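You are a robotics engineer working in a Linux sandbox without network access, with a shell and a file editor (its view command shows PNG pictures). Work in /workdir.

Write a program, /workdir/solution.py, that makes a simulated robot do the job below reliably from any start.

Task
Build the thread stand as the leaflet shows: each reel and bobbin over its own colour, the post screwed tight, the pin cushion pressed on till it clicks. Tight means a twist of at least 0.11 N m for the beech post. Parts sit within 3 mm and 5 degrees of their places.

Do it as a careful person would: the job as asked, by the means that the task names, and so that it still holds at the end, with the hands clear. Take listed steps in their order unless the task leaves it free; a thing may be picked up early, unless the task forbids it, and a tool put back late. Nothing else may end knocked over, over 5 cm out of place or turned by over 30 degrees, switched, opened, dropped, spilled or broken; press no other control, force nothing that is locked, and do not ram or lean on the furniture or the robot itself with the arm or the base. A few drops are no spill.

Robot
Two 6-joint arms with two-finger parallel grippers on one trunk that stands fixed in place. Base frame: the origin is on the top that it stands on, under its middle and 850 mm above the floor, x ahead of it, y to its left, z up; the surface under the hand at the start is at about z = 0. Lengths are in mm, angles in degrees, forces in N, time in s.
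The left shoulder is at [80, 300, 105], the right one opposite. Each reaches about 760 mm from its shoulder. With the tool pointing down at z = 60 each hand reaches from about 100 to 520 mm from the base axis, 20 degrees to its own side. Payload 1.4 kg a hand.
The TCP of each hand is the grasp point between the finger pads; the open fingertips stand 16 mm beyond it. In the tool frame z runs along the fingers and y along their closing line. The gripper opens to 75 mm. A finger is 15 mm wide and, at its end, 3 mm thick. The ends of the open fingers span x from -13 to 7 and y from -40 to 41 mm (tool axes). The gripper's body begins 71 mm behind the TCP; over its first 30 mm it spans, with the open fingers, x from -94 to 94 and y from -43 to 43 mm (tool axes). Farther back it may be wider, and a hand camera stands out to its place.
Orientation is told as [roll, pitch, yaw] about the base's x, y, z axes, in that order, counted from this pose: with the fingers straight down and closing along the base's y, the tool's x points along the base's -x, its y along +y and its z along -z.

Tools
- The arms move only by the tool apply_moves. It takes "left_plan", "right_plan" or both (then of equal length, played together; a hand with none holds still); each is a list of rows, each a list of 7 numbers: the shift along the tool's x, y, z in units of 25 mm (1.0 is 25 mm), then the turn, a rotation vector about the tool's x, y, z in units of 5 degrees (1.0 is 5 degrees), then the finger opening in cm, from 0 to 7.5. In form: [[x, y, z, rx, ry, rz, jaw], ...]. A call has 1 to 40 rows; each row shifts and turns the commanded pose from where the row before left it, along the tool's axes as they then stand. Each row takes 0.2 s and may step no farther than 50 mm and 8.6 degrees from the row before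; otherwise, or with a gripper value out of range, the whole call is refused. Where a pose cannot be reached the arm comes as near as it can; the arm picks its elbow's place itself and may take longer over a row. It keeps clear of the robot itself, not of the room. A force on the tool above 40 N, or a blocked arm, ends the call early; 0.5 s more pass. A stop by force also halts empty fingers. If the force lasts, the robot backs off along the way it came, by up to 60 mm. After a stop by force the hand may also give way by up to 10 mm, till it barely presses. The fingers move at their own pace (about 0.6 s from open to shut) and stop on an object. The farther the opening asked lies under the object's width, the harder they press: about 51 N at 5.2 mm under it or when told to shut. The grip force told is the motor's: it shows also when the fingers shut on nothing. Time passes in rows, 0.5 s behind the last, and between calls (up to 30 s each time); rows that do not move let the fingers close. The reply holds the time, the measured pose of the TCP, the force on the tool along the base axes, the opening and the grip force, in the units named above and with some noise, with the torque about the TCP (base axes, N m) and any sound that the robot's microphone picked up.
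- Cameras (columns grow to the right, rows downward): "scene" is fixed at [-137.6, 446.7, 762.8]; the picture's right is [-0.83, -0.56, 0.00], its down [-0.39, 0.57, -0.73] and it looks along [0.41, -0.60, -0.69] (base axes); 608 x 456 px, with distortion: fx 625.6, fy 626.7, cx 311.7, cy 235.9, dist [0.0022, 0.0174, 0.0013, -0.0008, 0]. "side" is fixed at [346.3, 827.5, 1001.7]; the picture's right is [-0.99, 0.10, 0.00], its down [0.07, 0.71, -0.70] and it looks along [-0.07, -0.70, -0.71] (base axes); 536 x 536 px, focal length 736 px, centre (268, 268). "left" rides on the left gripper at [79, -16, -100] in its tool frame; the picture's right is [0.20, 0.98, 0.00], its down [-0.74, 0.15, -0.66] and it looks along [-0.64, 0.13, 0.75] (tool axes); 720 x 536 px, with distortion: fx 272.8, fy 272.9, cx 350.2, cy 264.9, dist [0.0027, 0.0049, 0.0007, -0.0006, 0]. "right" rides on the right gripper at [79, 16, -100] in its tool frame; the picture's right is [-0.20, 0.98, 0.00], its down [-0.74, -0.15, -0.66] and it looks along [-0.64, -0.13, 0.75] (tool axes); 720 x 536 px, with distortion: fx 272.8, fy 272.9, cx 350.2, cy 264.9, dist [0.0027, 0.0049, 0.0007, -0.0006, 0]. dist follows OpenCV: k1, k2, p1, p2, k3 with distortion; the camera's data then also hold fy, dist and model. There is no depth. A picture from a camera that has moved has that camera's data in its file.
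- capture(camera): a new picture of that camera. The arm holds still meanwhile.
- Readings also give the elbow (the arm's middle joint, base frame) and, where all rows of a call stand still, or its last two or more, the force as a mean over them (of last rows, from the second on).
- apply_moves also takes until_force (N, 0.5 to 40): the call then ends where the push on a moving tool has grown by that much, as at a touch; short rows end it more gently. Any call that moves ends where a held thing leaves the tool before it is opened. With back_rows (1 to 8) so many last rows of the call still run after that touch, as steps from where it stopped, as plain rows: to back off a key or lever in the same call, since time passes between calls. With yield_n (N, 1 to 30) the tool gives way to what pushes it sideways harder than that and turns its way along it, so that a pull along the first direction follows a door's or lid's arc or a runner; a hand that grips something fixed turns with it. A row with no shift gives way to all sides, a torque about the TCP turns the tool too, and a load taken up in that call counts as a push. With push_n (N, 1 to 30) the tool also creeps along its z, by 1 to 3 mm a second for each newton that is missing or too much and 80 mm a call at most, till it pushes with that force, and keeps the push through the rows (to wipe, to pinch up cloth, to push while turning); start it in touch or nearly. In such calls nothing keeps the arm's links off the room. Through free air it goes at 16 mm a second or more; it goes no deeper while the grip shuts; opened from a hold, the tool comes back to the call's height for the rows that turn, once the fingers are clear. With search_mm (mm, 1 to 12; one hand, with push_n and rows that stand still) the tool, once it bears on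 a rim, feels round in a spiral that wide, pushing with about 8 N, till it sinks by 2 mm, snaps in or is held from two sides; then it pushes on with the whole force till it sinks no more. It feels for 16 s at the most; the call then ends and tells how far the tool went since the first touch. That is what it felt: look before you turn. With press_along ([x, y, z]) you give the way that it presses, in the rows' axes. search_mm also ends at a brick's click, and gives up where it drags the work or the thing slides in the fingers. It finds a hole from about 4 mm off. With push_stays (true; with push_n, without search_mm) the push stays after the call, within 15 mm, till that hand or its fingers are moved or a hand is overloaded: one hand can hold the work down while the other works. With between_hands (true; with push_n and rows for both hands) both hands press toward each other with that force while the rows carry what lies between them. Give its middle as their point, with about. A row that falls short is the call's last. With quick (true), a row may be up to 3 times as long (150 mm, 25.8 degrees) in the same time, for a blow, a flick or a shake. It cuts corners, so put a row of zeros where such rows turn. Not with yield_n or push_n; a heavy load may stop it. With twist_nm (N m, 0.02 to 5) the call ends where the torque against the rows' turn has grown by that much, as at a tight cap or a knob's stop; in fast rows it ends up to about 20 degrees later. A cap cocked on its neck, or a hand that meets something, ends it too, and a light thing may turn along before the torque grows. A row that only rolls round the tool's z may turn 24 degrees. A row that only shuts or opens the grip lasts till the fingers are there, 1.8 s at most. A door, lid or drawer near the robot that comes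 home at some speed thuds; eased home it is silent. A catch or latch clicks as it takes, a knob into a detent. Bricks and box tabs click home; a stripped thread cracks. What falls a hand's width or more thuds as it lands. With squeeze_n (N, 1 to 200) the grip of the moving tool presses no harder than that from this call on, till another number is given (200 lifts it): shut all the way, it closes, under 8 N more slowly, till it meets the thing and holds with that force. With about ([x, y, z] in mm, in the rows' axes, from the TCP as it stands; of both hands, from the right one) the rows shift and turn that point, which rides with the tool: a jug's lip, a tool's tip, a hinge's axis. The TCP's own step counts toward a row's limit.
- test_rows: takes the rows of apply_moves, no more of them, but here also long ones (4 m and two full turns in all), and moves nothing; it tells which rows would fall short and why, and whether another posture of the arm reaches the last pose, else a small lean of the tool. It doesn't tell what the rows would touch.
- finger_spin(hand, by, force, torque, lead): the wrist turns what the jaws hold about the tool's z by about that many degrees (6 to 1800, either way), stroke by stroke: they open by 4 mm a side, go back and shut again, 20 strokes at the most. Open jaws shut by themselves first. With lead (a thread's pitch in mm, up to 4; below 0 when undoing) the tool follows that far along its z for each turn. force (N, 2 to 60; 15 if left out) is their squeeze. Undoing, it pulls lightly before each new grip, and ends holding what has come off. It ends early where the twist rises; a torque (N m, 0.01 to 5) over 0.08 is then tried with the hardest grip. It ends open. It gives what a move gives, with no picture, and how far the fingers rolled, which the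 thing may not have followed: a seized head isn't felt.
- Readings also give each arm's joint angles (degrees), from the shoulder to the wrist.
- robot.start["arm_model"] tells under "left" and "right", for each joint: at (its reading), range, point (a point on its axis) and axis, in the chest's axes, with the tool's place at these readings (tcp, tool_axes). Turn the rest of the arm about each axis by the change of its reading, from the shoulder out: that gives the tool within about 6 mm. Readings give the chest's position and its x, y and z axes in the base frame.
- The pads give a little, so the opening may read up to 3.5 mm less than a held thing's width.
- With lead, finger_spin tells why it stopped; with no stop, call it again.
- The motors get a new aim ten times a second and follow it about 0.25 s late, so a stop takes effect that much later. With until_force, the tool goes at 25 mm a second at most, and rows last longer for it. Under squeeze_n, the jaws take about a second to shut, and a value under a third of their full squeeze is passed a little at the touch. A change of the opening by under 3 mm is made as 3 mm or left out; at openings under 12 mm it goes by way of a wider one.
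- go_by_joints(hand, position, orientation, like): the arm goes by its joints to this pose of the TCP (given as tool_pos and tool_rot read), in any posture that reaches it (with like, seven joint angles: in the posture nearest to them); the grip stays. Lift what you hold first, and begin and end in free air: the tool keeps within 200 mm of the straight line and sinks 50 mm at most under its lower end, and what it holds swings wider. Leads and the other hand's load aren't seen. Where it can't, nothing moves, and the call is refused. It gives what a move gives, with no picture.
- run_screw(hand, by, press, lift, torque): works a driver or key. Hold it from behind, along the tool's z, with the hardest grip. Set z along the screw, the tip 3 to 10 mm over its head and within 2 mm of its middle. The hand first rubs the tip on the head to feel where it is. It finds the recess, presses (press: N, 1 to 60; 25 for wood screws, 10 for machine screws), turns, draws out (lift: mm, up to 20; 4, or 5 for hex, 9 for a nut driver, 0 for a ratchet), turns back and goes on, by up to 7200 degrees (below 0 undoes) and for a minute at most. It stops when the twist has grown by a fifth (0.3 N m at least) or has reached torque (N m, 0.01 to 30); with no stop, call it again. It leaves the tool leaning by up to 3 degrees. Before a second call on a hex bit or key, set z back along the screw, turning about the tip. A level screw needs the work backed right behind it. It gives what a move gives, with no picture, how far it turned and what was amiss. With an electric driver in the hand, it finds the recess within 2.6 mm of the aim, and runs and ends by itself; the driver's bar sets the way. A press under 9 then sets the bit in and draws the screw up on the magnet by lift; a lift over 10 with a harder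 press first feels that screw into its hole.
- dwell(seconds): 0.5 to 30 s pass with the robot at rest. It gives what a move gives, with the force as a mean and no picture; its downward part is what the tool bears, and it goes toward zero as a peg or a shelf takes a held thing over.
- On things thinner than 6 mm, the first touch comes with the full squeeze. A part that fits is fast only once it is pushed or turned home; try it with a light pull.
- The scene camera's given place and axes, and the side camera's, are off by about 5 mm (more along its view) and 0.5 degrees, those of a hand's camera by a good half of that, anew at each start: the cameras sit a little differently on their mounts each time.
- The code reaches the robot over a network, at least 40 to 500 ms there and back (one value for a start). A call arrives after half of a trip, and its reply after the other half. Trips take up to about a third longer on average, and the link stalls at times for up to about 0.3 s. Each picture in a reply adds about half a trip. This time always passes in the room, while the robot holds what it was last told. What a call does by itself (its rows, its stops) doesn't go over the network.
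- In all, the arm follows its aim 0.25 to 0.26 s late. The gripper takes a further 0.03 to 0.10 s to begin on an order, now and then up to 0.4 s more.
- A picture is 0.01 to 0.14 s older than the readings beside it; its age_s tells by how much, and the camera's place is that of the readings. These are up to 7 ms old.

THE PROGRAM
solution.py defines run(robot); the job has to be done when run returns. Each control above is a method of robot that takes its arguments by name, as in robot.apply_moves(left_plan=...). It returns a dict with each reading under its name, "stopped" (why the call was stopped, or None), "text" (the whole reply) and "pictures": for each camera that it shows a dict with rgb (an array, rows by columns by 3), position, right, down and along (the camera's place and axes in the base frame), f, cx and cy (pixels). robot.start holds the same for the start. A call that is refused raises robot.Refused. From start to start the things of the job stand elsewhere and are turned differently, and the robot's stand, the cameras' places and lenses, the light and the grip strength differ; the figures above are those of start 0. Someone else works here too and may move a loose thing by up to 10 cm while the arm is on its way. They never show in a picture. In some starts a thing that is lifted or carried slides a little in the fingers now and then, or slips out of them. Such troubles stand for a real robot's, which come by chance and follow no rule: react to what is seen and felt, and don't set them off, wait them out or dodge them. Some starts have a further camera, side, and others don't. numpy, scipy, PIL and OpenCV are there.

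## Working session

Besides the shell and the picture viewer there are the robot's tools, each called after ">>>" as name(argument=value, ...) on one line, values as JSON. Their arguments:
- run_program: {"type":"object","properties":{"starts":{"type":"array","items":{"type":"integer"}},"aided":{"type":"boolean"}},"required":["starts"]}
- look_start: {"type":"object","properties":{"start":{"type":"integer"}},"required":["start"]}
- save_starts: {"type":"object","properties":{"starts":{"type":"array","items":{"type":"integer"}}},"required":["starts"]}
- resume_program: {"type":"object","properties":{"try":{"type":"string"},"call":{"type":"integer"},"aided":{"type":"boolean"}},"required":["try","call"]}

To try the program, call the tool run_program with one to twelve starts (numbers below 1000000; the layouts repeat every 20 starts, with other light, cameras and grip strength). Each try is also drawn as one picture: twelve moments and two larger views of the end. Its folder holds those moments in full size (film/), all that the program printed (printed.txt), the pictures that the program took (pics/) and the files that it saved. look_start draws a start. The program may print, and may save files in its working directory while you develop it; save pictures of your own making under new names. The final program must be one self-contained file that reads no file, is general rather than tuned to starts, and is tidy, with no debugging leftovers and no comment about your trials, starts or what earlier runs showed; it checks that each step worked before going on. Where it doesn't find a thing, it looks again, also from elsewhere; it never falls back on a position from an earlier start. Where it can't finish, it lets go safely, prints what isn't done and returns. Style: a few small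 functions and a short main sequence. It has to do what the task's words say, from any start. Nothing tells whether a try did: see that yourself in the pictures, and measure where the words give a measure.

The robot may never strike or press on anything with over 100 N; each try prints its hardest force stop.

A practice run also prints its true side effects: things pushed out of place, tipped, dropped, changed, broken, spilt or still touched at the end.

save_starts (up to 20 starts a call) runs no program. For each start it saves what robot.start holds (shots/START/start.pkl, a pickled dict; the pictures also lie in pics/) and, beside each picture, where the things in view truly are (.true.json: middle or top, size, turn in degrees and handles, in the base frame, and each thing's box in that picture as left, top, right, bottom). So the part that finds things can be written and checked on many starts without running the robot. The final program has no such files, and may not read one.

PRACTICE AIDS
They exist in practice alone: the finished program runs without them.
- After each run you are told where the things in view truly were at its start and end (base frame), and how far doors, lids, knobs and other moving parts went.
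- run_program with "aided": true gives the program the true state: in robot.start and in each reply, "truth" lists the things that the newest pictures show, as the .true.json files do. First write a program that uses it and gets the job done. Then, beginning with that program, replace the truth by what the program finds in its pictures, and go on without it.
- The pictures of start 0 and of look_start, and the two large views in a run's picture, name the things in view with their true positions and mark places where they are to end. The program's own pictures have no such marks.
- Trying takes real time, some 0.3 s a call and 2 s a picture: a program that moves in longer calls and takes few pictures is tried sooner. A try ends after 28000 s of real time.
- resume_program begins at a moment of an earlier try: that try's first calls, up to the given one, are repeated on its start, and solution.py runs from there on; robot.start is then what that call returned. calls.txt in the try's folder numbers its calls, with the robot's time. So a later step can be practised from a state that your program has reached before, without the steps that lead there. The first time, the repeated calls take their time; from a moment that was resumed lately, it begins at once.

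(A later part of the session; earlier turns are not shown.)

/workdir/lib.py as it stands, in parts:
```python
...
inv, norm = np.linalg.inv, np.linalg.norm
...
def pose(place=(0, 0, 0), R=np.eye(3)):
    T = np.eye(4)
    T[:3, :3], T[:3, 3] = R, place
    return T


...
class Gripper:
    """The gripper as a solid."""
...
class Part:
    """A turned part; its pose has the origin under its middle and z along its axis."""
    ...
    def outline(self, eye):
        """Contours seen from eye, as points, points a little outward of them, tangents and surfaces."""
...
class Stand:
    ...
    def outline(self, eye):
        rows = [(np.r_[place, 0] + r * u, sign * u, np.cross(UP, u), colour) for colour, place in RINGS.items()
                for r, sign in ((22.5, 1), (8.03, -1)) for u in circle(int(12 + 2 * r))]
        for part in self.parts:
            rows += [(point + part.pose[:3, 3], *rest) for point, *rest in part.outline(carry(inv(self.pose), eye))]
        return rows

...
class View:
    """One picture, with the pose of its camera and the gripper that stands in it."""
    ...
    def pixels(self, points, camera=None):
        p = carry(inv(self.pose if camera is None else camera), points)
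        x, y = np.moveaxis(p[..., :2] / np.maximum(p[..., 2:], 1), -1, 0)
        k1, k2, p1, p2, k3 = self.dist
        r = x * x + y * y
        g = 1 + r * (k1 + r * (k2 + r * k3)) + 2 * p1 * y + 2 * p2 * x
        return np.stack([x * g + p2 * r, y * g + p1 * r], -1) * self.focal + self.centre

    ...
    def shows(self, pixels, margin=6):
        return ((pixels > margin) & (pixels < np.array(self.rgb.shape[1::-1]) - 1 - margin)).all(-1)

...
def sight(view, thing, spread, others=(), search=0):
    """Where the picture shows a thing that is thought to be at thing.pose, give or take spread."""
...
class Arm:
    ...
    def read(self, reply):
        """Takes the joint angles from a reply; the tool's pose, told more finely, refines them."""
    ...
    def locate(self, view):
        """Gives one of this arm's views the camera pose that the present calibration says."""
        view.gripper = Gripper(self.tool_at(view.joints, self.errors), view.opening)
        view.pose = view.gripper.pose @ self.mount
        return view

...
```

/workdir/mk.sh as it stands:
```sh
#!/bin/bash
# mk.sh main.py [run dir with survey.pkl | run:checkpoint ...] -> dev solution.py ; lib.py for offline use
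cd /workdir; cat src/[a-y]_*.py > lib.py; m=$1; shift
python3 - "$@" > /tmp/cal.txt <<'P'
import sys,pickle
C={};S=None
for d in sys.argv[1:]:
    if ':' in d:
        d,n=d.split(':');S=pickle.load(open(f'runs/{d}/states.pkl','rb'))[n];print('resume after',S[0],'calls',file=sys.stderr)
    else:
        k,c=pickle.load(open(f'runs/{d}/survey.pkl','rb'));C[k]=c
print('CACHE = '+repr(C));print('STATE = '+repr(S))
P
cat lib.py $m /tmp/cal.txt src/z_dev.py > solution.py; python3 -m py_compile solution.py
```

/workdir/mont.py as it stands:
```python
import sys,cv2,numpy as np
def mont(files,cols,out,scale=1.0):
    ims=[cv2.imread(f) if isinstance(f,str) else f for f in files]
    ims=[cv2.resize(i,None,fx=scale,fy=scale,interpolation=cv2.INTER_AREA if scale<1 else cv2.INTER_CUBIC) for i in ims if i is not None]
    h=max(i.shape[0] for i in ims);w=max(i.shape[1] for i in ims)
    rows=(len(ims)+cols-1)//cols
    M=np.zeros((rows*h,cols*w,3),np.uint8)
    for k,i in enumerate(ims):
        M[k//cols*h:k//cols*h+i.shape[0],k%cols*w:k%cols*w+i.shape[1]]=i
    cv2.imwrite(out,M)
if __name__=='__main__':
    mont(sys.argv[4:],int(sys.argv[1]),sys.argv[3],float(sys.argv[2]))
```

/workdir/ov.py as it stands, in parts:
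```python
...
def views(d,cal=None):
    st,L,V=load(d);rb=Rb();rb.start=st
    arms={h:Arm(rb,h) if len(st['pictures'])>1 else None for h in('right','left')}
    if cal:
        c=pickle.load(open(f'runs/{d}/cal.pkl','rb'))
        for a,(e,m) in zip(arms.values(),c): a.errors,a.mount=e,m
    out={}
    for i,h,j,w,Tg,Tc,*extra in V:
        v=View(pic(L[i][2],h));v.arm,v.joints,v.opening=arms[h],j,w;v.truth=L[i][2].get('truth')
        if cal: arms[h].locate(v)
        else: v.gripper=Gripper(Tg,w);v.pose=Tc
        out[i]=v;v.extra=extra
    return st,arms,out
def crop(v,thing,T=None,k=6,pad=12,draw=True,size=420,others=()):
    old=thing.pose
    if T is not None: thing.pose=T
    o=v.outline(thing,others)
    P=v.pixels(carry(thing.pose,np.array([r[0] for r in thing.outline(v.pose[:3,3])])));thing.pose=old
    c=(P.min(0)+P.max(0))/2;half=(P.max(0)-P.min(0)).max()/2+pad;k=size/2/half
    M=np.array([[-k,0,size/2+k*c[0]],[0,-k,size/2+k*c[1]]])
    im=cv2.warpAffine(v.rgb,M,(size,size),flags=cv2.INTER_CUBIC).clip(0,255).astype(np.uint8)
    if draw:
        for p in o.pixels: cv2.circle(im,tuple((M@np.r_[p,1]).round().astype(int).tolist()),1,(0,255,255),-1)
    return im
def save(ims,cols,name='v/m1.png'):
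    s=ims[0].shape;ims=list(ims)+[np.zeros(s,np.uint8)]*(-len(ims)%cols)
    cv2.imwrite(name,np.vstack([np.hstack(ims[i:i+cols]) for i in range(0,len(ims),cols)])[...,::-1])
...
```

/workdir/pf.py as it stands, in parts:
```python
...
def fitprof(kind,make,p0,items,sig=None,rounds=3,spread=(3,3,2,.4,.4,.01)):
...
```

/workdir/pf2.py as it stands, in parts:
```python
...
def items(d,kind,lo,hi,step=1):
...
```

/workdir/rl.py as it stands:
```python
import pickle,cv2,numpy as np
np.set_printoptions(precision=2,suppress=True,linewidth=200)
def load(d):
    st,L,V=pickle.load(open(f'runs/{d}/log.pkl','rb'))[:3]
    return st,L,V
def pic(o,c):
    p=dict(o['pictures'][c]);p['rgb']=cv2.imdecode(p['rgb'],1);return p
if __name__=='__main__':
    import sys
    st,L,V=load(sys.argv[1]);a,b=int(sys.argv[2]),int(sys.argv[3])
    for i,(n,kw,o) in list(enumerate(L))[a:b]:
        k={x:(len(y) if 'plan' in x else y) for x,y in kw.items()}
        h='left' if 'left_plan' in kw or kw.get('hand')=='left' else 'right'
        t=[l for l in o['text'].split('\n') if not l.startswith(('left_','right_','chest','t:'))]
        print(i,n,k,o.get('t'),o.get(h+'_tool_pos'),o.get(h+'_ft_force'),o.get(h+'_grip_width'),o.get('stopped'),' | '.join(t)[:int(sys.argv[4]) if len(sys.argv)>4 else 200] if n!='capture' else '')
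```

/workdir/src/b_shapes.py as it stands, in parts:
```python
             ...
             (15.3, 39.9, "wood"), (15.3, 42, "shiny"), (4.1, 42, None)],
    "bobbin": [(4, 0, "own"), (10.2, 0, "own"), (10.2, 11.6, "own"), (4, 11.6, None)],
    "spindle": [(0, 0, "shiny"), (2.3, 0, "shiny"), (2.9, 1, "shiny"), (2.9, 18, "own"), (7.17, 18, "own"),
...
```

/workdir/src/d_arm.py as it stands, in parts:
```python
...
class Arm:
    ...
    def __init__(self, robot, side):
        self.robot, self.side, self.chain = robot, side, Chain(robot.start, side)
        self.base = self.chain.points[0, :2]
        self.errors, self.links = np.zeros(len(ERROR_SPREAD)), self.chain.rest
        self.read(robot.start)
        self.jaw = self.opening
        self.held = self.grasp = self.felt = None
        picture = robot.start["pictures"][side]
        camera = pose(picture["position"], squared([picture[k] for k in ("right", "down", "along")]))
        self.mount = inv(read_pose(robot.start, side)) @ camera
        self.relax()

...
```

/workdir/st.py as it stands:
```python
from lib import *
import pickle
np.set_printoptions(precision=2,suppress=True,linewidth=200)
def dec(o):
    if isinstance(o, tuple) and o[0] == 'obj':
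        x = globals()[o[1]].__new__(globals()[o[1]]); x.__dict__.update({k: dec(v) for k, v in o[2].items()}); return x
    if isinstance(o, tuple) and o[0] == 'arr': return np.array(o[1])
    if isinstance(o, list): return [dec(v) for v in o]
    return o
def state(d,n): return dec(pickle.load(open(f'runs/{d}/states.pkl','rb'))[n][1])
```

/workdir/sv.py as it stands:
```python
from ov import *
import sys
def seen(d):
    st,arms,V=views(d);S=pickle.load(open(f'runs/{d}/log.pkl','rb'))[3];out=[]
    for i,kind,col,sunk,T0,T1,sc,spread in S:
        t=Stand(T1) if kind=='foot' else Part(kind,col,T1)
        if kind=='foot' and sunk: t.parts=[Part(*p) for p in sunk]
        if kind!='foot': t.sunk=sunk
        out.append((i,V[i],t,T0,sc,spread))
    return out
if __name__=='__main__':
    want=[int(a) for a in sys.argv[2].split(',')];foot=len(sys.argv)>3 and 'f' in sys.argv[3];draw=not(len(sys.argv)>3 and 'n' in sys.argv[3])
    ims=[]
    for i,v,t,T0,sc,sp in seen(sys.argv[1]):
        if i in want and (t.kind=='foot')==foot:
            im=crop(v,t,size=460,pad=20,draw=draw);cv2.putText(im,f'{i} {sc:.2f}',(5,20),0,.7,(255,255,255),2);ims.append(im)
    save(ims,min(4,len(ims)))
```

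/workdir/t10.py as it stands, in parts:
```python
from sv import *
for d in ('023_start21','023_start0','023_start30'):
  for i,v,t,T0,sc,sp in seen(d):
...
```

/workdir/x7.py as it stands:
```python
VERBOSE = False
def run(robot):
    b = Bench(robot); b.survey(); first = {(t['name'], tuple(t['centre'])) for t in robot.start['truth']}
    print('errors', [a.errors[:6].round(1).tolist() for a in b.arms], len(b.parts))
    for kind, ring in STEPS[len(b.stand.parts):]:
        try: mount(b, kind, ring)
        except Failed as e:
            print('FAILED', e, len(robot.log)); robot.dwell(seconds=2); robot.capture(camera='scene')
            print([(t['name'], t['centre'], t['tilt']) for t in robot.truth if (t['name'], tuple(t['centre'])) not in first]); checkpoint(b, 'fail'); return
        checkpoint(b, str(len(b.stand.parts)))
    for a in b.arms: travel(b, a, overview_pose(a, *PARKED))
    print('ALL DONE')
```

```bash
cd /workdir; python3 - <<'E'
from sv import *
ims=[]
for i,v,t,T0,sc,sp in seen('023_start21'):
    if i>420 and t.kind=='bobbin':
        print(i,round(sc,2),[(x['name'],x['centre'],x['tilt']) for x in v.truth if 'green' in x['name'] or ('spindle' in x['name'] and x['centre'][0]>330 and x['centre'][1]<-60)],v.opening)
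        if len(ims)<8: im=crop(v,t,size=460,pad=55);cv2.putText(im,f'{i} {sc:.2f}',(5,20),0,.7,(255,255,255),2);ims.append(im)
save(ims,4)
E
python3 rl.py 023_start21 420 445 60
```

```text
421 0.58 [('brass spindle', [348.0, -111.0, 54.0], 0), ('green cotton reel', [347.0, -111.0, 57.0], 0), ('green machine bobbin', [347.0, -109.0, 122.0], 1)] 19.3
426 0.62 [('brass spindle', [348.0, -111.0, 54.0], 0), ('green cotton reel', [347.0, -111.0, 57.0], 0), ('green machine bobbin', [350.0, -110.0, 108.0], 1)] 19.3
428 0.56 [('brass spindle', [349.0, -110.0, 54.0], 1), ('green cotton reel', [348.0, -111.0, 57.0], 1), ('green machine bobbin', [350.0, -110.0, 101.0], 0)] 19.3
432 0.57 [('brass spindle', [350.0, -110.0, 60.0], 1), ('green cotton reel', [349.0, -110.0, 64.0], 1), ('green machine bobbin', [351.0, -109.0, 108.0], 1)] 19.3
434 0.65 [('brass spindle', [349.0, -110.0, 54.0], 2), ('green cotton reel', [349.0, -110.0, 57.0], 2), ('green machine bobbin', [351.0, -109.0, 101.0], 0)] 19.3
437 0.51 [('brass spindle', [350.0, -109.0, 59.0], 2), ('green cotton reel', [349.0, -110.0, 63.0], 2), ('green machine bobbin', [352.0, -109.0, 107.0], 1)] 19.3
439 0.63 [('brass spindle', [350.0, -110.0, 54.0], 3), ('green cotton reel', [349.0, -110.0, 57.0], 3), ('green machine bobbin', [352.0, -109.0, 101.0], 0)] 19.3
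442 0.62 [('brass spindle', [350.0, -109.0, 61.0], 2), ('green cotton reel', [350.0, -110.0, 65.0], 2), ('green machine bobbin', [352.0, -109.0, 108.0], 1)] 19.3
444 0.65 [('brass spindle', [350.0, -110.0, 54.0], 3), ('green cotton reel', [349.0, -110.0, 57.0], 3), ('green machine bobbin', [352.0, -109.0, 101.0], 0)] 19.3
447 0.65 [('brass spindle', [350.0, -109.0, 62.0], 2), ('green cotton reel', [350.0, -110.0, 66.0], 2), ('green machine bobbin', [352.0, -109.0, 109.0], 1)] 19.3
449 0.58 [('brass spindle', [350.0, -109.0, 54.0], 3), ('green cotton reel', [350.0, -110.0, 57.0], 3), ('green machine bobbin', [353.0, -108.0, 101.0], 1)] 19.3
453 0.67 [('brass spindle', [349.0, -110.0, 60.0], 2), ('green cotton reel', [349.0, -110.0, 64.0], 2), ('green machine bobbin', [351.0, -109.0, 107.0], 0)] 19.3
455 0.61 [('brass spindle', [349.0, -110.0, 54.0], 2), ('green cotton reel', [349.0, -110.0, 57.0], 2), ('green machine bobbin', [351.0, -109.0, 101.0], 1)] 19.3
458 0.69 [('brass spindle', [350.0, -109.0, 60.0], 2), ('green cotton reel', [349.0, -109.0, 63.0], 2), ('green machine bobbin', [351.0, -109.0, 107.0], 0)] 19.3
460 0.68 [('brass spindle', [350.0, -109.0, 54.0], 3), ('green cotton reel', [350.0, -110.0, 57.0], 3), ('green machine bobbin', [352.0, -108.0, 101.0], 1)] 19.3
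464 0.62 [('brass spindle', [349.0, -110.0, 60.0], 2), ('green cotton reel', [349.0, -110.0, 64.0], 2), ('green machine bobbin', [351.0, -109.0, 107.0], 0)] 19.3
466 0.69 [('brass spindle', [349.0, -110.0, 54.0], 2), ('green cotton reel', [349.0, -110.0, 57.0], 2), ('green machine bobbin', [351.0, -109.0, 101.0], 2)] 19.3
470 0.65 [('brass spindle', [350.0, -110.0, 62.0], 1), ('green cotton reel', [350.0, -110.0, 65.0], 1), ('green machine bobbin', [351.0, -110.0, 109.0], 0)] 19.3
472 0.66 [('brass spindle', [350.0, -110.0, 54.0], 2), ('green cotton reel', [349.0, -110.0, 57.0], 2), ('green machine bobbin', [352.0, -110.0, 100.0], 2)] 19.3
420 apply_moves {'right_plan': 11} 729.1 [347.3, -104.5, 138.2] [-1.8, -2.2, -1.6] 19.3 None right joints allow a turn about the tool's z of: [130.0, -11
421 capture {'camera': 'right'} None None None None None 
422 go_by_joints {'hand': 'right', 'position': [347.30229112225936, -104.50138416504059, 138.2039615712414], 'orientation': [-2.7014018745292177, -13.97782445314583, 39.79024833637581], 'like': [35.551019309489746, 13.099260087112365, 0.0, 86.20240929715364, 66.56890679608078, 91.67334551987113, -4.112472983995498]} 730.8 [347.5, -105.2, 138.5] [0.6, -0.1, 0.4] 19.3 None 
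423 apply_moves {'right_plan': 2} 731.9 [349.7, -108.3, 125.1] [2.4, 2.0, 1.3] 19.3 None right joints allow a turn about the tool's z of: [130.0, -11
424 apply_moves {'right_plan': 2} 733.0 [350.5, -106.8, 124.6] [0.2, 0.9, 0.6] 19.3 None right joints allow a turn about the tool's z of: [130.0, -12
425 go_by_joints {'hand': 'right', 'position': [350.5084422889175, -106.803774698032, 124.60891272480373], 'orientation': [-2.6649419054222925, -15.46940597688361, 39.505708583615444], 'like': [34.86252092868884, 11.830023374335905, 0.0, 90.96120515986092, 61.5852218296703, 91.42169155263757, -4.473262249788516]} 733.8 [350.3, -106.7, 124.5] [0.2, 0.3, 0.3] 19.3 None 
426 capture {'camera': 'right'} None None None None None 
427 apply_moves {'right_plan': 6} 736.5 [351.1, -106.7, 116.9] [-3.6, -1.2, 4.0] 19.3 None right joints allow a turn about the tool's z of: [130.0, -12
428 capture {'camera': 'right'} None None None None None 
429 apply_moves {'right_plan': 4} 738.7 [351.1, -106.8, 125.3] [1.3, 1.7, -0.5] 19.3 None right joints allow a turn about the tool's z of: [130.0, -12
430 apply_moves {'right_plan': 2} 739.8 [351.9, -106.5, 124.9] [0.9, 1.2, 0.5] 19.3 None right joints allow a turn about the tool's z of: [130.0, -12
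431 go_by_joints {'hand': 'right', 'position': [351.9020206528975, -106.49480955418929, 124.90567565723013], 'orientation': [-2.688395382220204, -15.478461458270063, 39.485637948424646], 'like': [34.78395759777185, 12.115306222454828, 0.0, 90.54823469995905, 61.70064765261577, 91.42859802351565, -4.529454979793889]} 740.6 [351.8, -106.2, 124.8] [-0.4, 0.5, -1.1] 19.3 None 
432 capture {'camera': 'right'} None None None None None 
433 apply_moves {'right_plan': 6} 743.3 [351.9, -105.4, 116.7] [-3.2, -1.5, 5.5] 19.3 None right joints allow a turn about the tool's z of: [130.0, -12
434 capture {'camera': 'right'} None None None None None 
435 apply_moves {'right_plan': 4} 745.6 [352.3, -105.3, 124.3] [2.0, 1.0, -1.6] 19.3 None right joints allow a turn about the tool's z of: [130.0, -12
436 go_by_joints {'hand': 'right', 'position': [352.29543905103014, -105.30431584915317, 124.29272353747558], 'orientation': [-2.713149484106155, -15.327698790316864, 39.59824049898892], 'like': [34.92476644014231, 12.474000792740819, 0.0, 90.23677915103723, 61.802321245594705, 91.47270643286127, -4.505629376912011]} 746.5 [352.2, -105.2, 123.9] [0.4, 0.1, -0.3] 19.3 None 
437 capture {'camera': 'right'} None None None None None 
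438 apply_moves {'right_plan': 6} 749.2 [352.5, -104.6, 116.7] [-2.3, -1.9, 4.8] 19.3 None right joints allow a turn about the tool's z of: [130.0, -12
439 capture {'camera': 'right'} None None None None None 
440 apply_moves {'right_plan': 4} 751.4 [353.0, -105.3, 125.5] [2.0, 0.4, -0.3] 19.3 None right joints allow a turn about the tool's z of: [130.0, -12
441 go_by_joints {'hand': 'right', 'position': [353.0005056255727, -105.29025172868286, 125.5065192394686], 'orientation': [-2.6933109747223085, -15.357342696240348, 39.57509957223228], 'like': [34.850037963739574, 12.584226984817752, 0.0, 89.82758062260744, 62.072071741874105, 91.43679859401982, -4.5546662316735045]} 752.3 [352.9, -105.2, 125.1] [-0.1, 0.2, 0.5] 19.3 None 
442 capture {'camera': 'right'} None None None None None 
443 apply_moves {'right_plan': 6} 755.0 [352.8, -104.6, 116.7] [-2.1, -1.5, 6.4] 19.3 None right joints allow a turn about the tool's z of: [130.0, -11
444 capture {'camera': 'right'} None None None None None 
```

View /workdir/v/m1.png

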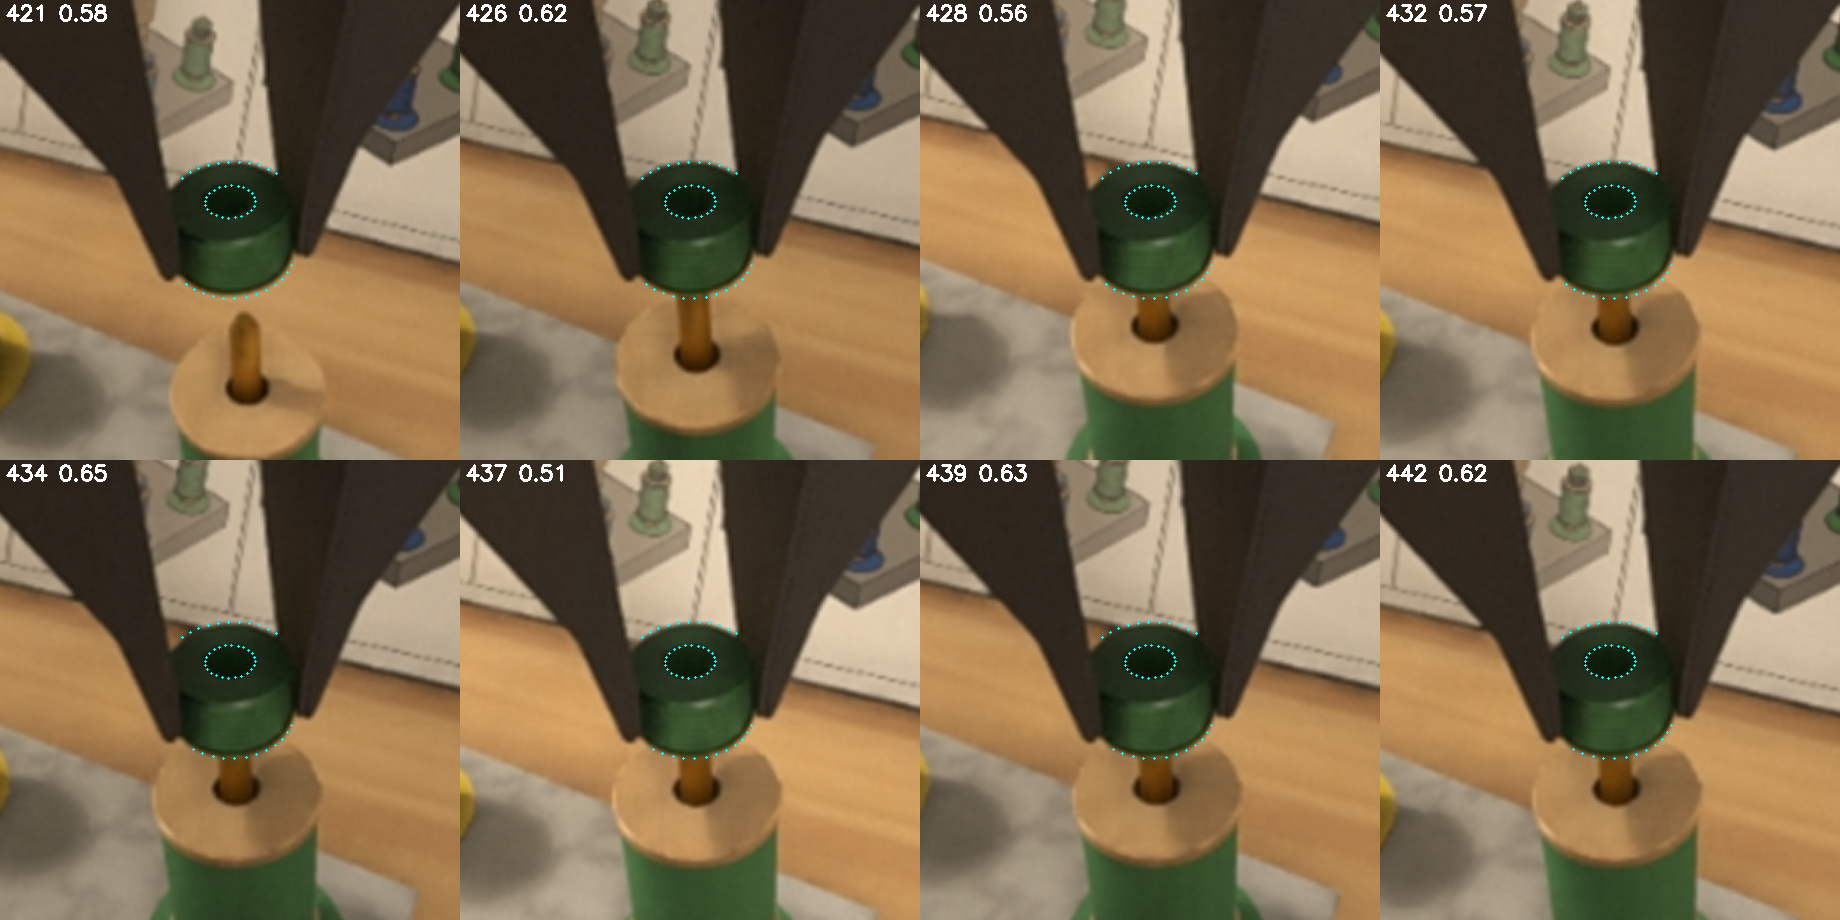

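```bash
cd /workdir; cat pf2.py | head -60; python3 - <<'E'
from sv import *
ims=[]
for d in ('023_start21','023_start30'):
  st,arms,V=views(d)
  S=[s for s in seen(d) if s[2].kind!='foot']
  for i,v,t,T0,sc,sp in S:
    if t.kind=='bobbin' and len(ims)<3: ims.append(crop(v,t,size=460,pad=8,draw=False))
  b=__import__('st').state(d,'5')
  for p in b.parts:
    if p.kind=='bobbin':
        c=[(norm(v.pose[:3,3]-p.pose[:3,3]),i) for i,v in V.items() if v.shows(v.pixels(p.pose[:3,3]),30) and len(v.outline(p,()).points)>45 and i<400]
        ims.append(crop(V[min(c)[1]],p,size=460,pad=8,draw=False));print(min(c))
save(ims,4)
E
```

```text
from pf import *
from sv import seen
import pf
def items(d,kind,lo,hi,step=1):
    out=[]
    for i,v,t,T0,sc,sp in seen(d)[::1]:
        if t.kind=='foot' and lo<=i<hi:
            world=[Part(p.kind,p.colour,t.pose@p.pose) for p in t.parts]
            s=sight(v,Stand(t.pose),[3,3,2,1,1,1],world)
            if s.count<120: continue
            for p in t.parts:
                if p.kind==kind:
                    P=Part(kind,p.colour,s.pose@p.pose);P.sunk=p.sunk
                    others=[Part(q.kind,q.colour,s.pose@q.pose) for q in t.parts if q is not p]
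                    n=len(v.outline(P,others).points)
                    if n>0.95*len(v.outline(P,()).points) and n>50: out.append((v,p.colour,P.pose))
    return out[::step]
if __name__=='__main__':
    ims=[]
    def show(kind,items,poses,idx): ims.extend(crop(items[i][0],Part(kind,items[i][1],poses[i]),size=380) for i in idx)
    it=items('020_start17','spindle',0,190);print(len(it));it=it[::len(it)//14+1]
    p,P=fitprof('spindle',lambda R,a,b,r,t,h,H:[(0,0,None),(3,0,None),(3,a,'own'),(R,a,'own'),(R,b,'own'),(r,b,'own'),(r,h,'own'),(t,H,'own'),(0,H,None)],[7.15,18.1,26.6,2.8,1.2,85.4,89],it,[.3,.3,1,1,1,1,1],3,(.3,.3,.05,.7,.7,.01));show('spindle',it,P,(0,2,4,6,8))
    it=items('020_start17','post',0,290);print(len(it));it=it[::len(it)//14+1]
    p,P=fitprof('post',lambda r,a,w,b,c,d,e,g,H:[(0,0,'own'),(r,0,'own'),(r,a,'own'),(w,b,'own'),(w,c,'own'),(r,d,'own'),(r,e,'own'),(g,e,'own'),(g,H-1,'own'),(g-1,H,'own'),(0,H,None)],[13.1,21.6,8.7,30.6,57,66.3,95.1,4.9,107],it,[.3,2,1,2,2,2,2,1,2],3,(.2,.2,.05,.3,.3,.01));show('post',it,P,(0,2,4,6,8))
    save(ims,5)bash:  4805 Killed                     python3 - <<'E'
from sv import *
ims=[]
for d in ('023_start21','023_start30'):
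  st,arms,V=views(d)
  S=[s for s in seen(d) if s[2].kind!='foot']
  for i,v,t,T0,sc,sp in S:
    if t.kind=='bobbin' and len(ims)<3: ims.append(crop(v,t,size=460,pad=8,draw=False))
  b=__import__('st').state(d,'5')
  for p in b.parts:
    if p.kind=='bobbin':
        c=[(norm(v.pose[:3,3]-p.pose[:3,3]),i) for i,v in V.items() if v.shows(v.pixels(p.pose[:3,3]),30) and len(v.outline(p,()).points)>45 and i<400]
        ims.append(crop(V[min(c)[1]],p,size=460,pad=8,draw=False));print(min(c))
save(ims,4)
E
```

View /workdir/v/m1.png

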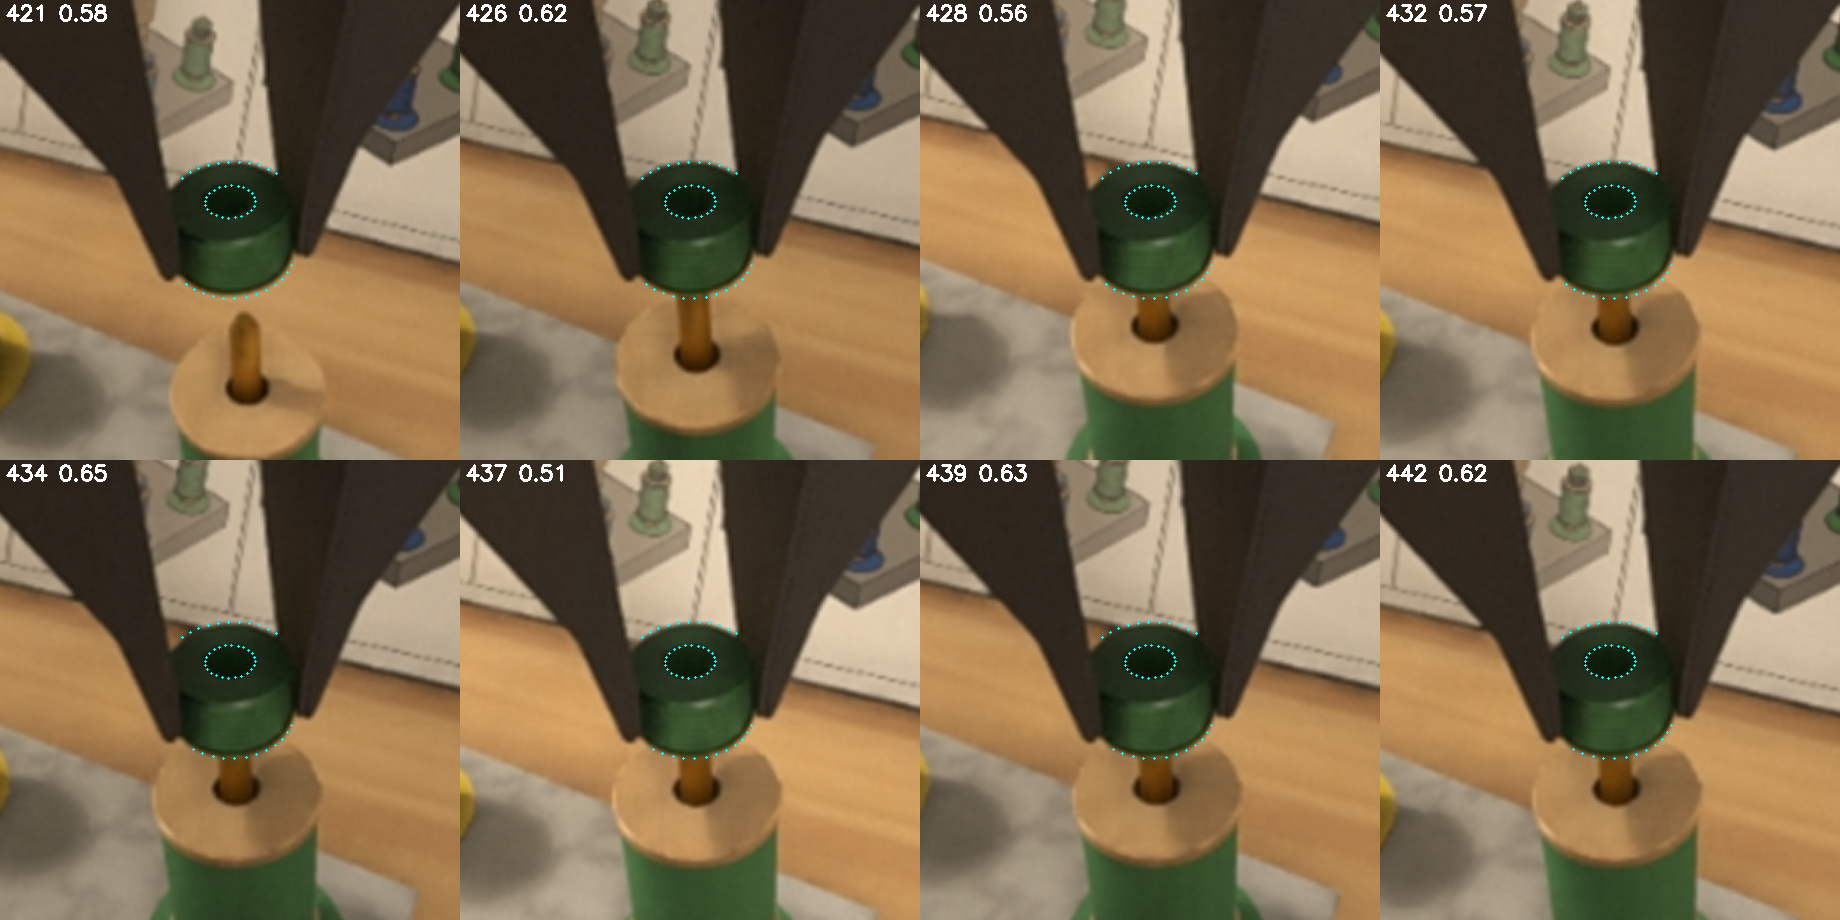

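```bash
cd /workdir; free -m; python3 - <<'E'
s=open('ov.py').read()
old=s[s.index('    out={}'):s.index('def crop')]
new='''    out={}
    for i,h,j,w,Tg,Tc,*extra in V:
        v=Lazy(L[i][2]['pictures'][h]);v.arm,v.joints,v.opening=arms[h],j,w;v.truth=L[i][2].get('truth')
        if cal: arms[h].locate(v)
        else: v.gripper=Gripper(Tg,w);v.pose=Tc
        out[i]=v;v.extra=extra
    return st,arms,out
import functools
@functools.lru_cache(40)
def _full(v):
    p=dict(v.p);p['rgb']=cv2.imdecode(p['rgb'],1);return View(p)
class Lazy(View):
    def __init__(s,p):
        s.p=p;s.focal=np.array([p['f'],p.get('fy',p['f'])]);s.centre=np.array([p['cx'],p['cy']]);s.dist=np.array(p.get('dist',np.zeros(5)),float)
    def shows(s,px,margin=6): return ((px>margin)&(px<np.array([720,536])-1-margin)).all(-1)
    def __getattr__(s,n):
        if n.startswith('__') or n=='p': raise AttributeError(n)
        return getattr(_full(s),n)
'''
open('ov.py','w').write(s.replace(old,new))
E
cat > t11.py <<'E'
from sv import *
from st import state
ims=[]
for d in ('023_start21','023_start30'):
  st,arms,V=views(d)
  for i,v,t,T0,sc,sp in seen(d):
    if t.kind=='bobbin' and len(ims)<3: ims.append(crop(v,t,size=460,pad=8,draw=False))
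  b=state(d,'5')
  for p in b.parts:
    if p.kind=='bobbin':
        c=[(norm(v.pose[:3,3]-p.pose[:3,3]),i) for i,v in V.items() if v.shows(v.pixels(p.pose[:3,3]),30) and len(v.outline(p,()).points)>45 and i<400]
        ims.append(crop(V[min(c)[1]],p,size=460,pad=8,draw=False));print(min(c))
save(ims,4)
E
python3 t11.py
```

```text
               total        used        free      shared  buff/cache   available
Mem:            3984         261        3811          13          69        3722
Swap:              0           0           0
(np.float64(283.1424623376831), 11)
(np.float64(121.04611465215176), 384)
(np.float64(166.5656719857345), 274)
(np.float64(129.73302013072006), 274)
(np.float64(270.9236582920773), 7)
(np.float64(149.62186537403278), 354)
(np.float64(114.71143008539644), 382)
(np.float64(123.96775525718992), 382)
```

View /workdir/v/m1.png

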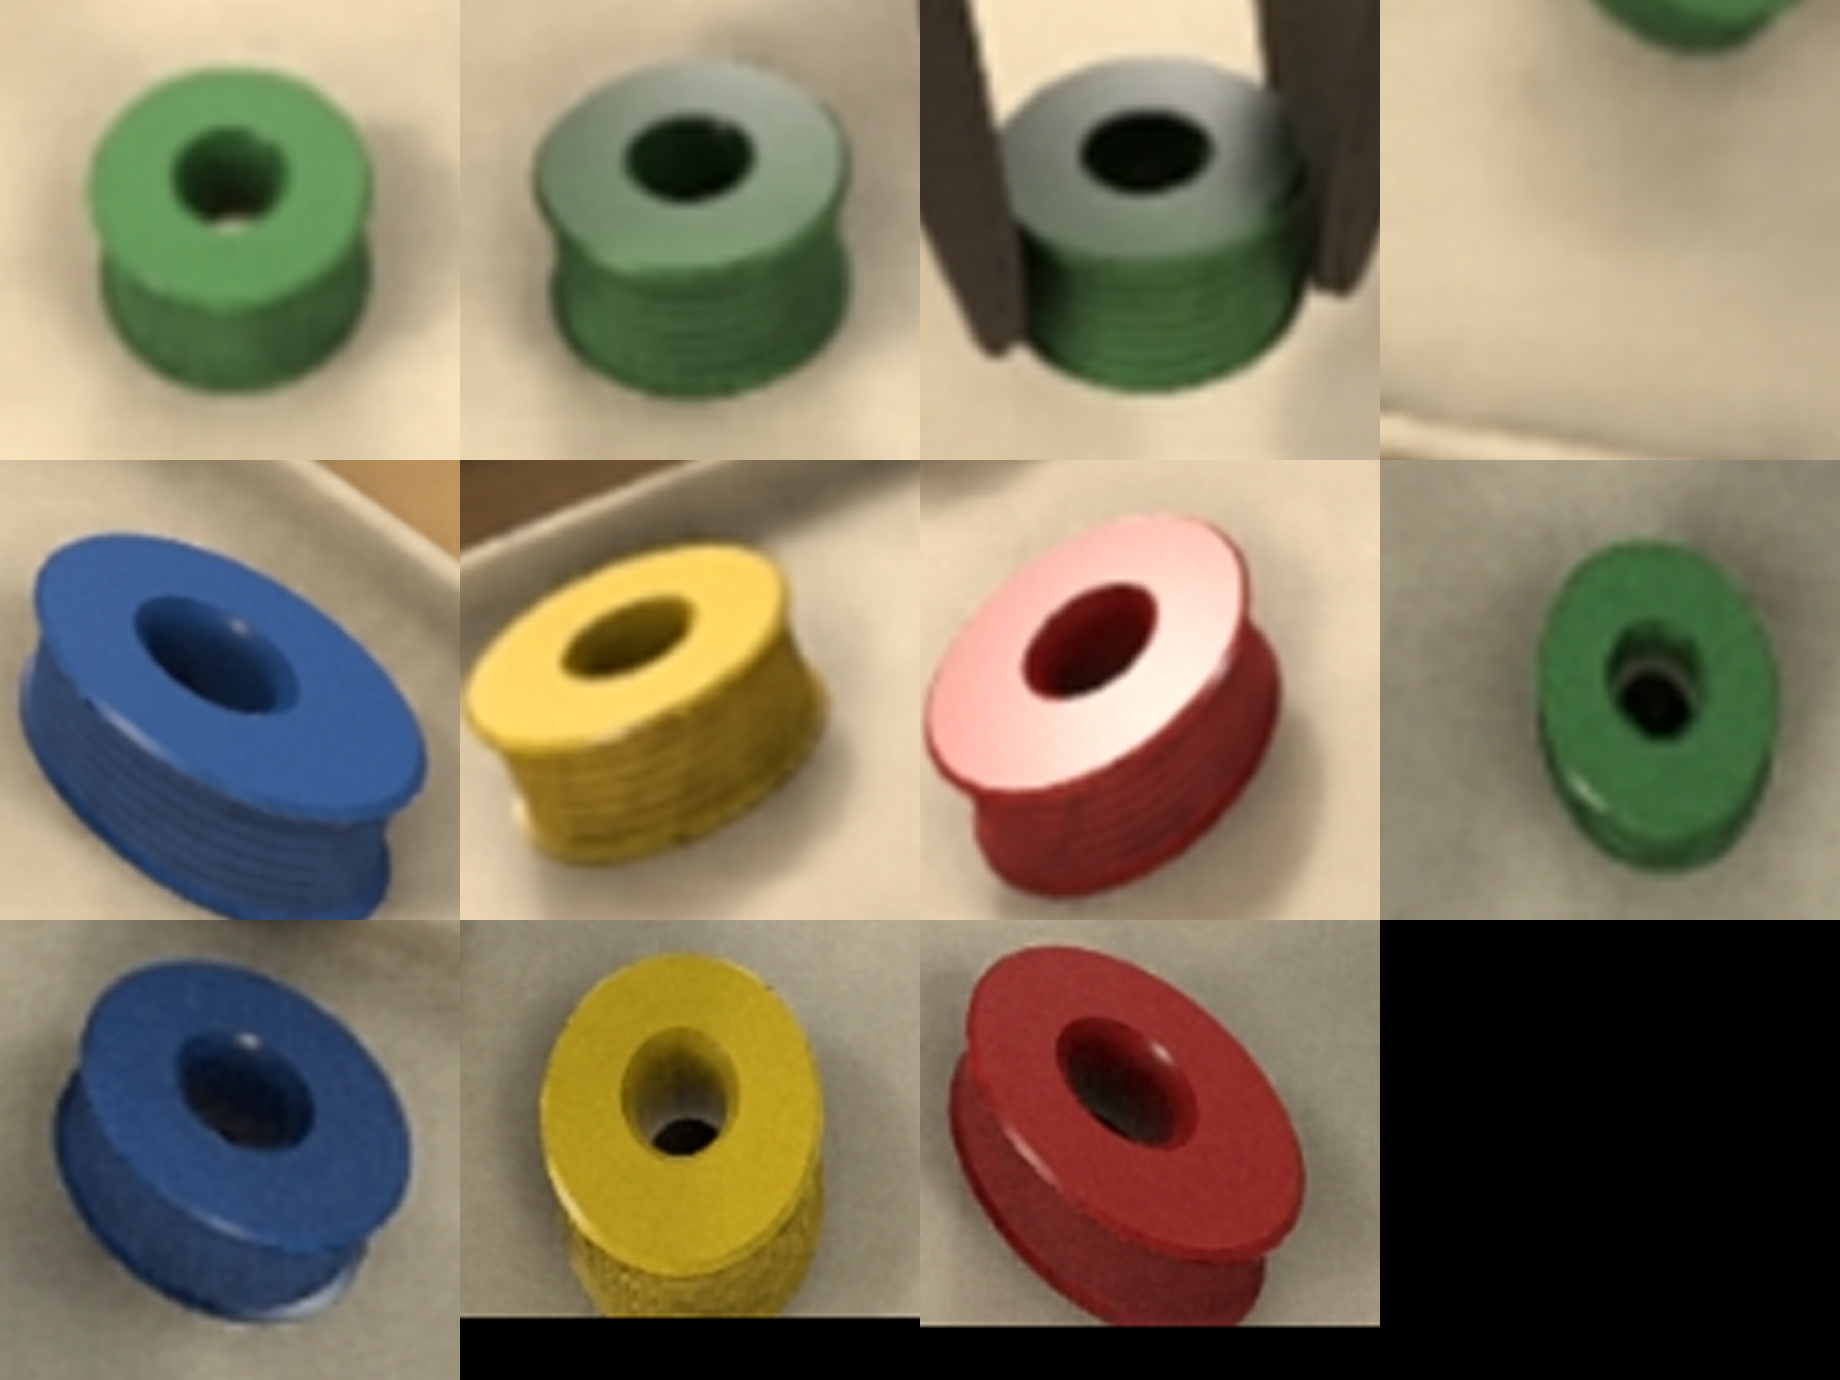

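```bash
cd /workdir; cat pf.py | head -40; python3 - <<'E'
import re
s=open('src/b_shapes.py').read()
s=s.replace('''    "bobbin": [(4, 0, "own"), (10.2, 0, "own"), (10.2, 11.6, "own"), (4, 11.6, None)],''','''    "bobbin": [(4, 0, "own"), (10.2, 0, "own"), (10.2, 1, "own"), (9.5, 1, "own"), (9.5, 10.6, "own"),
               (10.2, 10.6, "own"), (10.2, 11.6, "shiny"), (4, 11.6, None)],''')
open('src/b_shapes.py','w').write(s)
s=open('src/d_arm.py').read()
s=s.replace("self.jaw = self.opening\n","self.jaw = min(self.opening, 75.0)\n")
open('src/d_arm.py','w').write(s)
E
./mk.sh x7.py
```

```text
from ov import *
import lib
from scipy.spatial import cKDTree
def fitprof(kind,make,p0,items,sig=None,rounds=3,spread=(3,3,2,.4,.4,.01)):
    p=np.array(p0,float);p0=p.copy();sig=np.ones(len(p)) if sig is None else np.array(sig,float)
    poses=[T for v,c,T in items];spread=np.array(spread)
    for rd in range(rounds):
        lib.PROFILES[kind]=make(*p);E=[]
        for k,(v,c,T) in enumerate(items):
            part=Part(kind,c,poses[k] if rd else T);s=sight(v,part,spread,search=0 if rd else 6)
            if s.count==0: E.append(None);continue
            poses[k]=part.pose=s.pose;o=v.outline(part,());off,cl=colour_edges(v,o,2)
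            E.append((o.pixels+off[:,None]*o.normals,cl,o.normals,s.score))
        # linearise
        H=np.diag(sig**-2.);g=-(p-p0)/sig**2;res=[]
        for k,(v,c,T) in enumerate(items):
            if E[k] is None: continue
            e,cl,n,sc=E[k]
            def miss(pp,st):
                lib.PROFILES[kind]=make(*pp);part=Part(kind,c,nudged(poses[k],st));o=v.outline(part,())
                d,i=cKDTree(np.c_[o.pixels,o.normals*4]).query(np.c_[e,n*4]);return ((o.pixels[i]-e)*o.normals[i]).sum(1)
            m=miss(p,np.zeros(6));Jp=np.array([miss(p+.02*u,np.zeros(6))-m for u in np.eye(len(p))]).T/.02;Js=np.array([miss(p,.02*u)-m for u in np.eye(6)]).T/.02
            bad=(np.abs(Jp).max(1)>8)|(np.abs(Js).max(1)>12)
            w=cl*~bad/(1+(m/.6)**2)**2/.5**2;res.append(np.sqrt((w*m*m).sum()/w.sum()))
            A=Js.T@(Js*w[:,None])+np.diag(spread**-2.);B=Js.T@(Jp*w[:,None]);gs=-Js.T@(w*m)-step_to(T,poses[k])/spread**2
            H+=Jp.T@(Jp*w[:,None])-B.T@np.linalg.solve(A,B);g+=-Jp.T@(w*m)-B.T@np.linalg.solve(A,gs)
        p=p+np.linalg.solve(H,g)
    lib.PROFILES[kind]=make(*p)
    print(kind,p,'sd',np.sqrt(np.diag(inv(H))),'res',np.mean(res),'scores',np.array([e[3] for e in E if e]))
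    print('  mean step',np.mean([step_to(T,q) for (v,c,T),q in zip(items,poses)],0))
    return p,poses
if __name__=='__main__':
    st,arms,V=views('004_start17',1);ims=[]
    def show(kind,items,poses,idx): ims.extend(crop(items[i][0],Part(kind,items[i][1],poses[i]),size=380) for i in idx)
    it=[(V[i],'wood',pose([268,210,4])) for i in (60,62,64,70,72,74)]
    p,P=fitprof('post',lambda r,a,w,b,c,d,e,g:[(0,0,'own'),(r,0,'own'),(r,a,'own'),(w,b,'own'),(w,c,'own'),(r,d,'own'),(r,e,'own'),(g,e,'own'),(g,106,'own'),(g-1,107,'own'),(0,107,None)],[13.3,22,8.7,31,57,66,95,4.8],it,[.3,2,1,2,2,2,2,1]);show('post',it,P,(0,2,5))
    it=[(V[i],'brass',pose([345,y,8])) for i in (68,72,74,76) for y in (232,187)]
    p,P=fitprof('spindle',lambda R,a,b,r,t,h:[(0,0,None),(3,0,None),(3,a,'own'),(R,a,'own'),(R,b,'own'),(r,b,'own'),(r,h,'own'),(t,89,'own'),(0,89,None)],[7.3,18,26,2.9,1.7,86],it,[.3,.3,1,1,1,1]);show('spindle',it,P,(0,2,4))
    it=[(V[i],c,pose([335,y,4])) for i in (24,26,28,30) for c,y in (('red',-300),('green',-249))]
    p,P=fitprof('reel',lambda R,r,t,b:[(b,0,'wood'),(R,0,'wood'),(R,t,'wood'),(r,t,'own'),(r,42-t,'wood'),(R,42-t,'wood'),(R,42,'wood'),(b,42,None)],[15.5,14.7,1.6,4.2],it,[.3,1,1,1]);show('reel',it,P,(0,4))
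```

```bash
cd /workdir; cat > pf3.py <<'E'
from pf import *
from sv import seen
from st import state
it=[]
for d in ('023_start21','023_start30'):
  st,arms,V=views(d);b=state(d,'5')
  for p in b.parts:
    if p.kind=='bobbin':
        for i,v in V.items():
            if 200<i<405 and norm(v.pose[:3,3]-p.pose[:3,3])<190 and v.shows(v.pixels(p.pose[:3,3]),50) and len(v.outline(p,[q for q in b.parts if q is not p]).points)>0.95*len(v.outline(p,()).points)>70:
                s=sight(v,p,[4,4,1,.3,.3,.01],search=10)
                if s.score>.6: it.append((v,p.colour,s.pose))
print(len(it))
it=it[::len(it)//20+1]
p,P=fitprof('bobbin',lambda R,r,t,b,H:[(b,0,'own'),(R,0,'own'),(R,t,'own'),(r,t,'own'),(r,H-t,'own'),(R,H-t,'own'),(R,H,'shiny'),(b,H,None)],[10.2,9.5,1,4,11.6],it,[.1,1,1,1,.5],3,(3,3,.8,.4,.4,.01))
save([crop(it[i][0],Part('bobbin',it[i][1],P[i]),size=380,pad=6) for i in range(0,min(len(it),20),2)],5)
E
time python3 pf3.py
```

```text
0
bobbin [10.2  9.5  1.   4.  11.6] sd [0.1 1.  1.  1.  0.5] res nan scores []
  mean step nan
numpy/_core/fromnumeric.py:3860: RuntimeWarning: Mean of empty slice.
  return _methods._mean(a, axis=axis, dtype=dtype,
numpy/_core/_methods.py:144: RuntimeWarning: invalid value encountered in scalar divide
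  ret = ret.dtype.type(ret / rcount)
Traceback (most recent call last):
  File "/workdir/pf3.py", line 16, in <module>
    save([crop(it[i][0],Part('bobbin',it[i][1],P[i]),size=380,pad=6) for i in range(0,min(len(it),20),2)],5)
    ~~~~^^^^^^^^^^^^^^^^^^^^^^^^^^^^^^^^^^^^^^^^^^^^^^^^^^^^^^^^^^^^^^^^^^^^^^^^^^^^^^^^^^^^^^^^^^^^^^^^^^^^
  File "/workdir/ov.py", line 42, in save
    s=ims[0].shape;ims=list(ims)+[np.zeros(s,np.uint8)]*(-len(ims)%cols)
      ~~~^^^
IndexError: list index out of range

real	0m0.573s
user	0m0.651s
sys	0m0.096s
```

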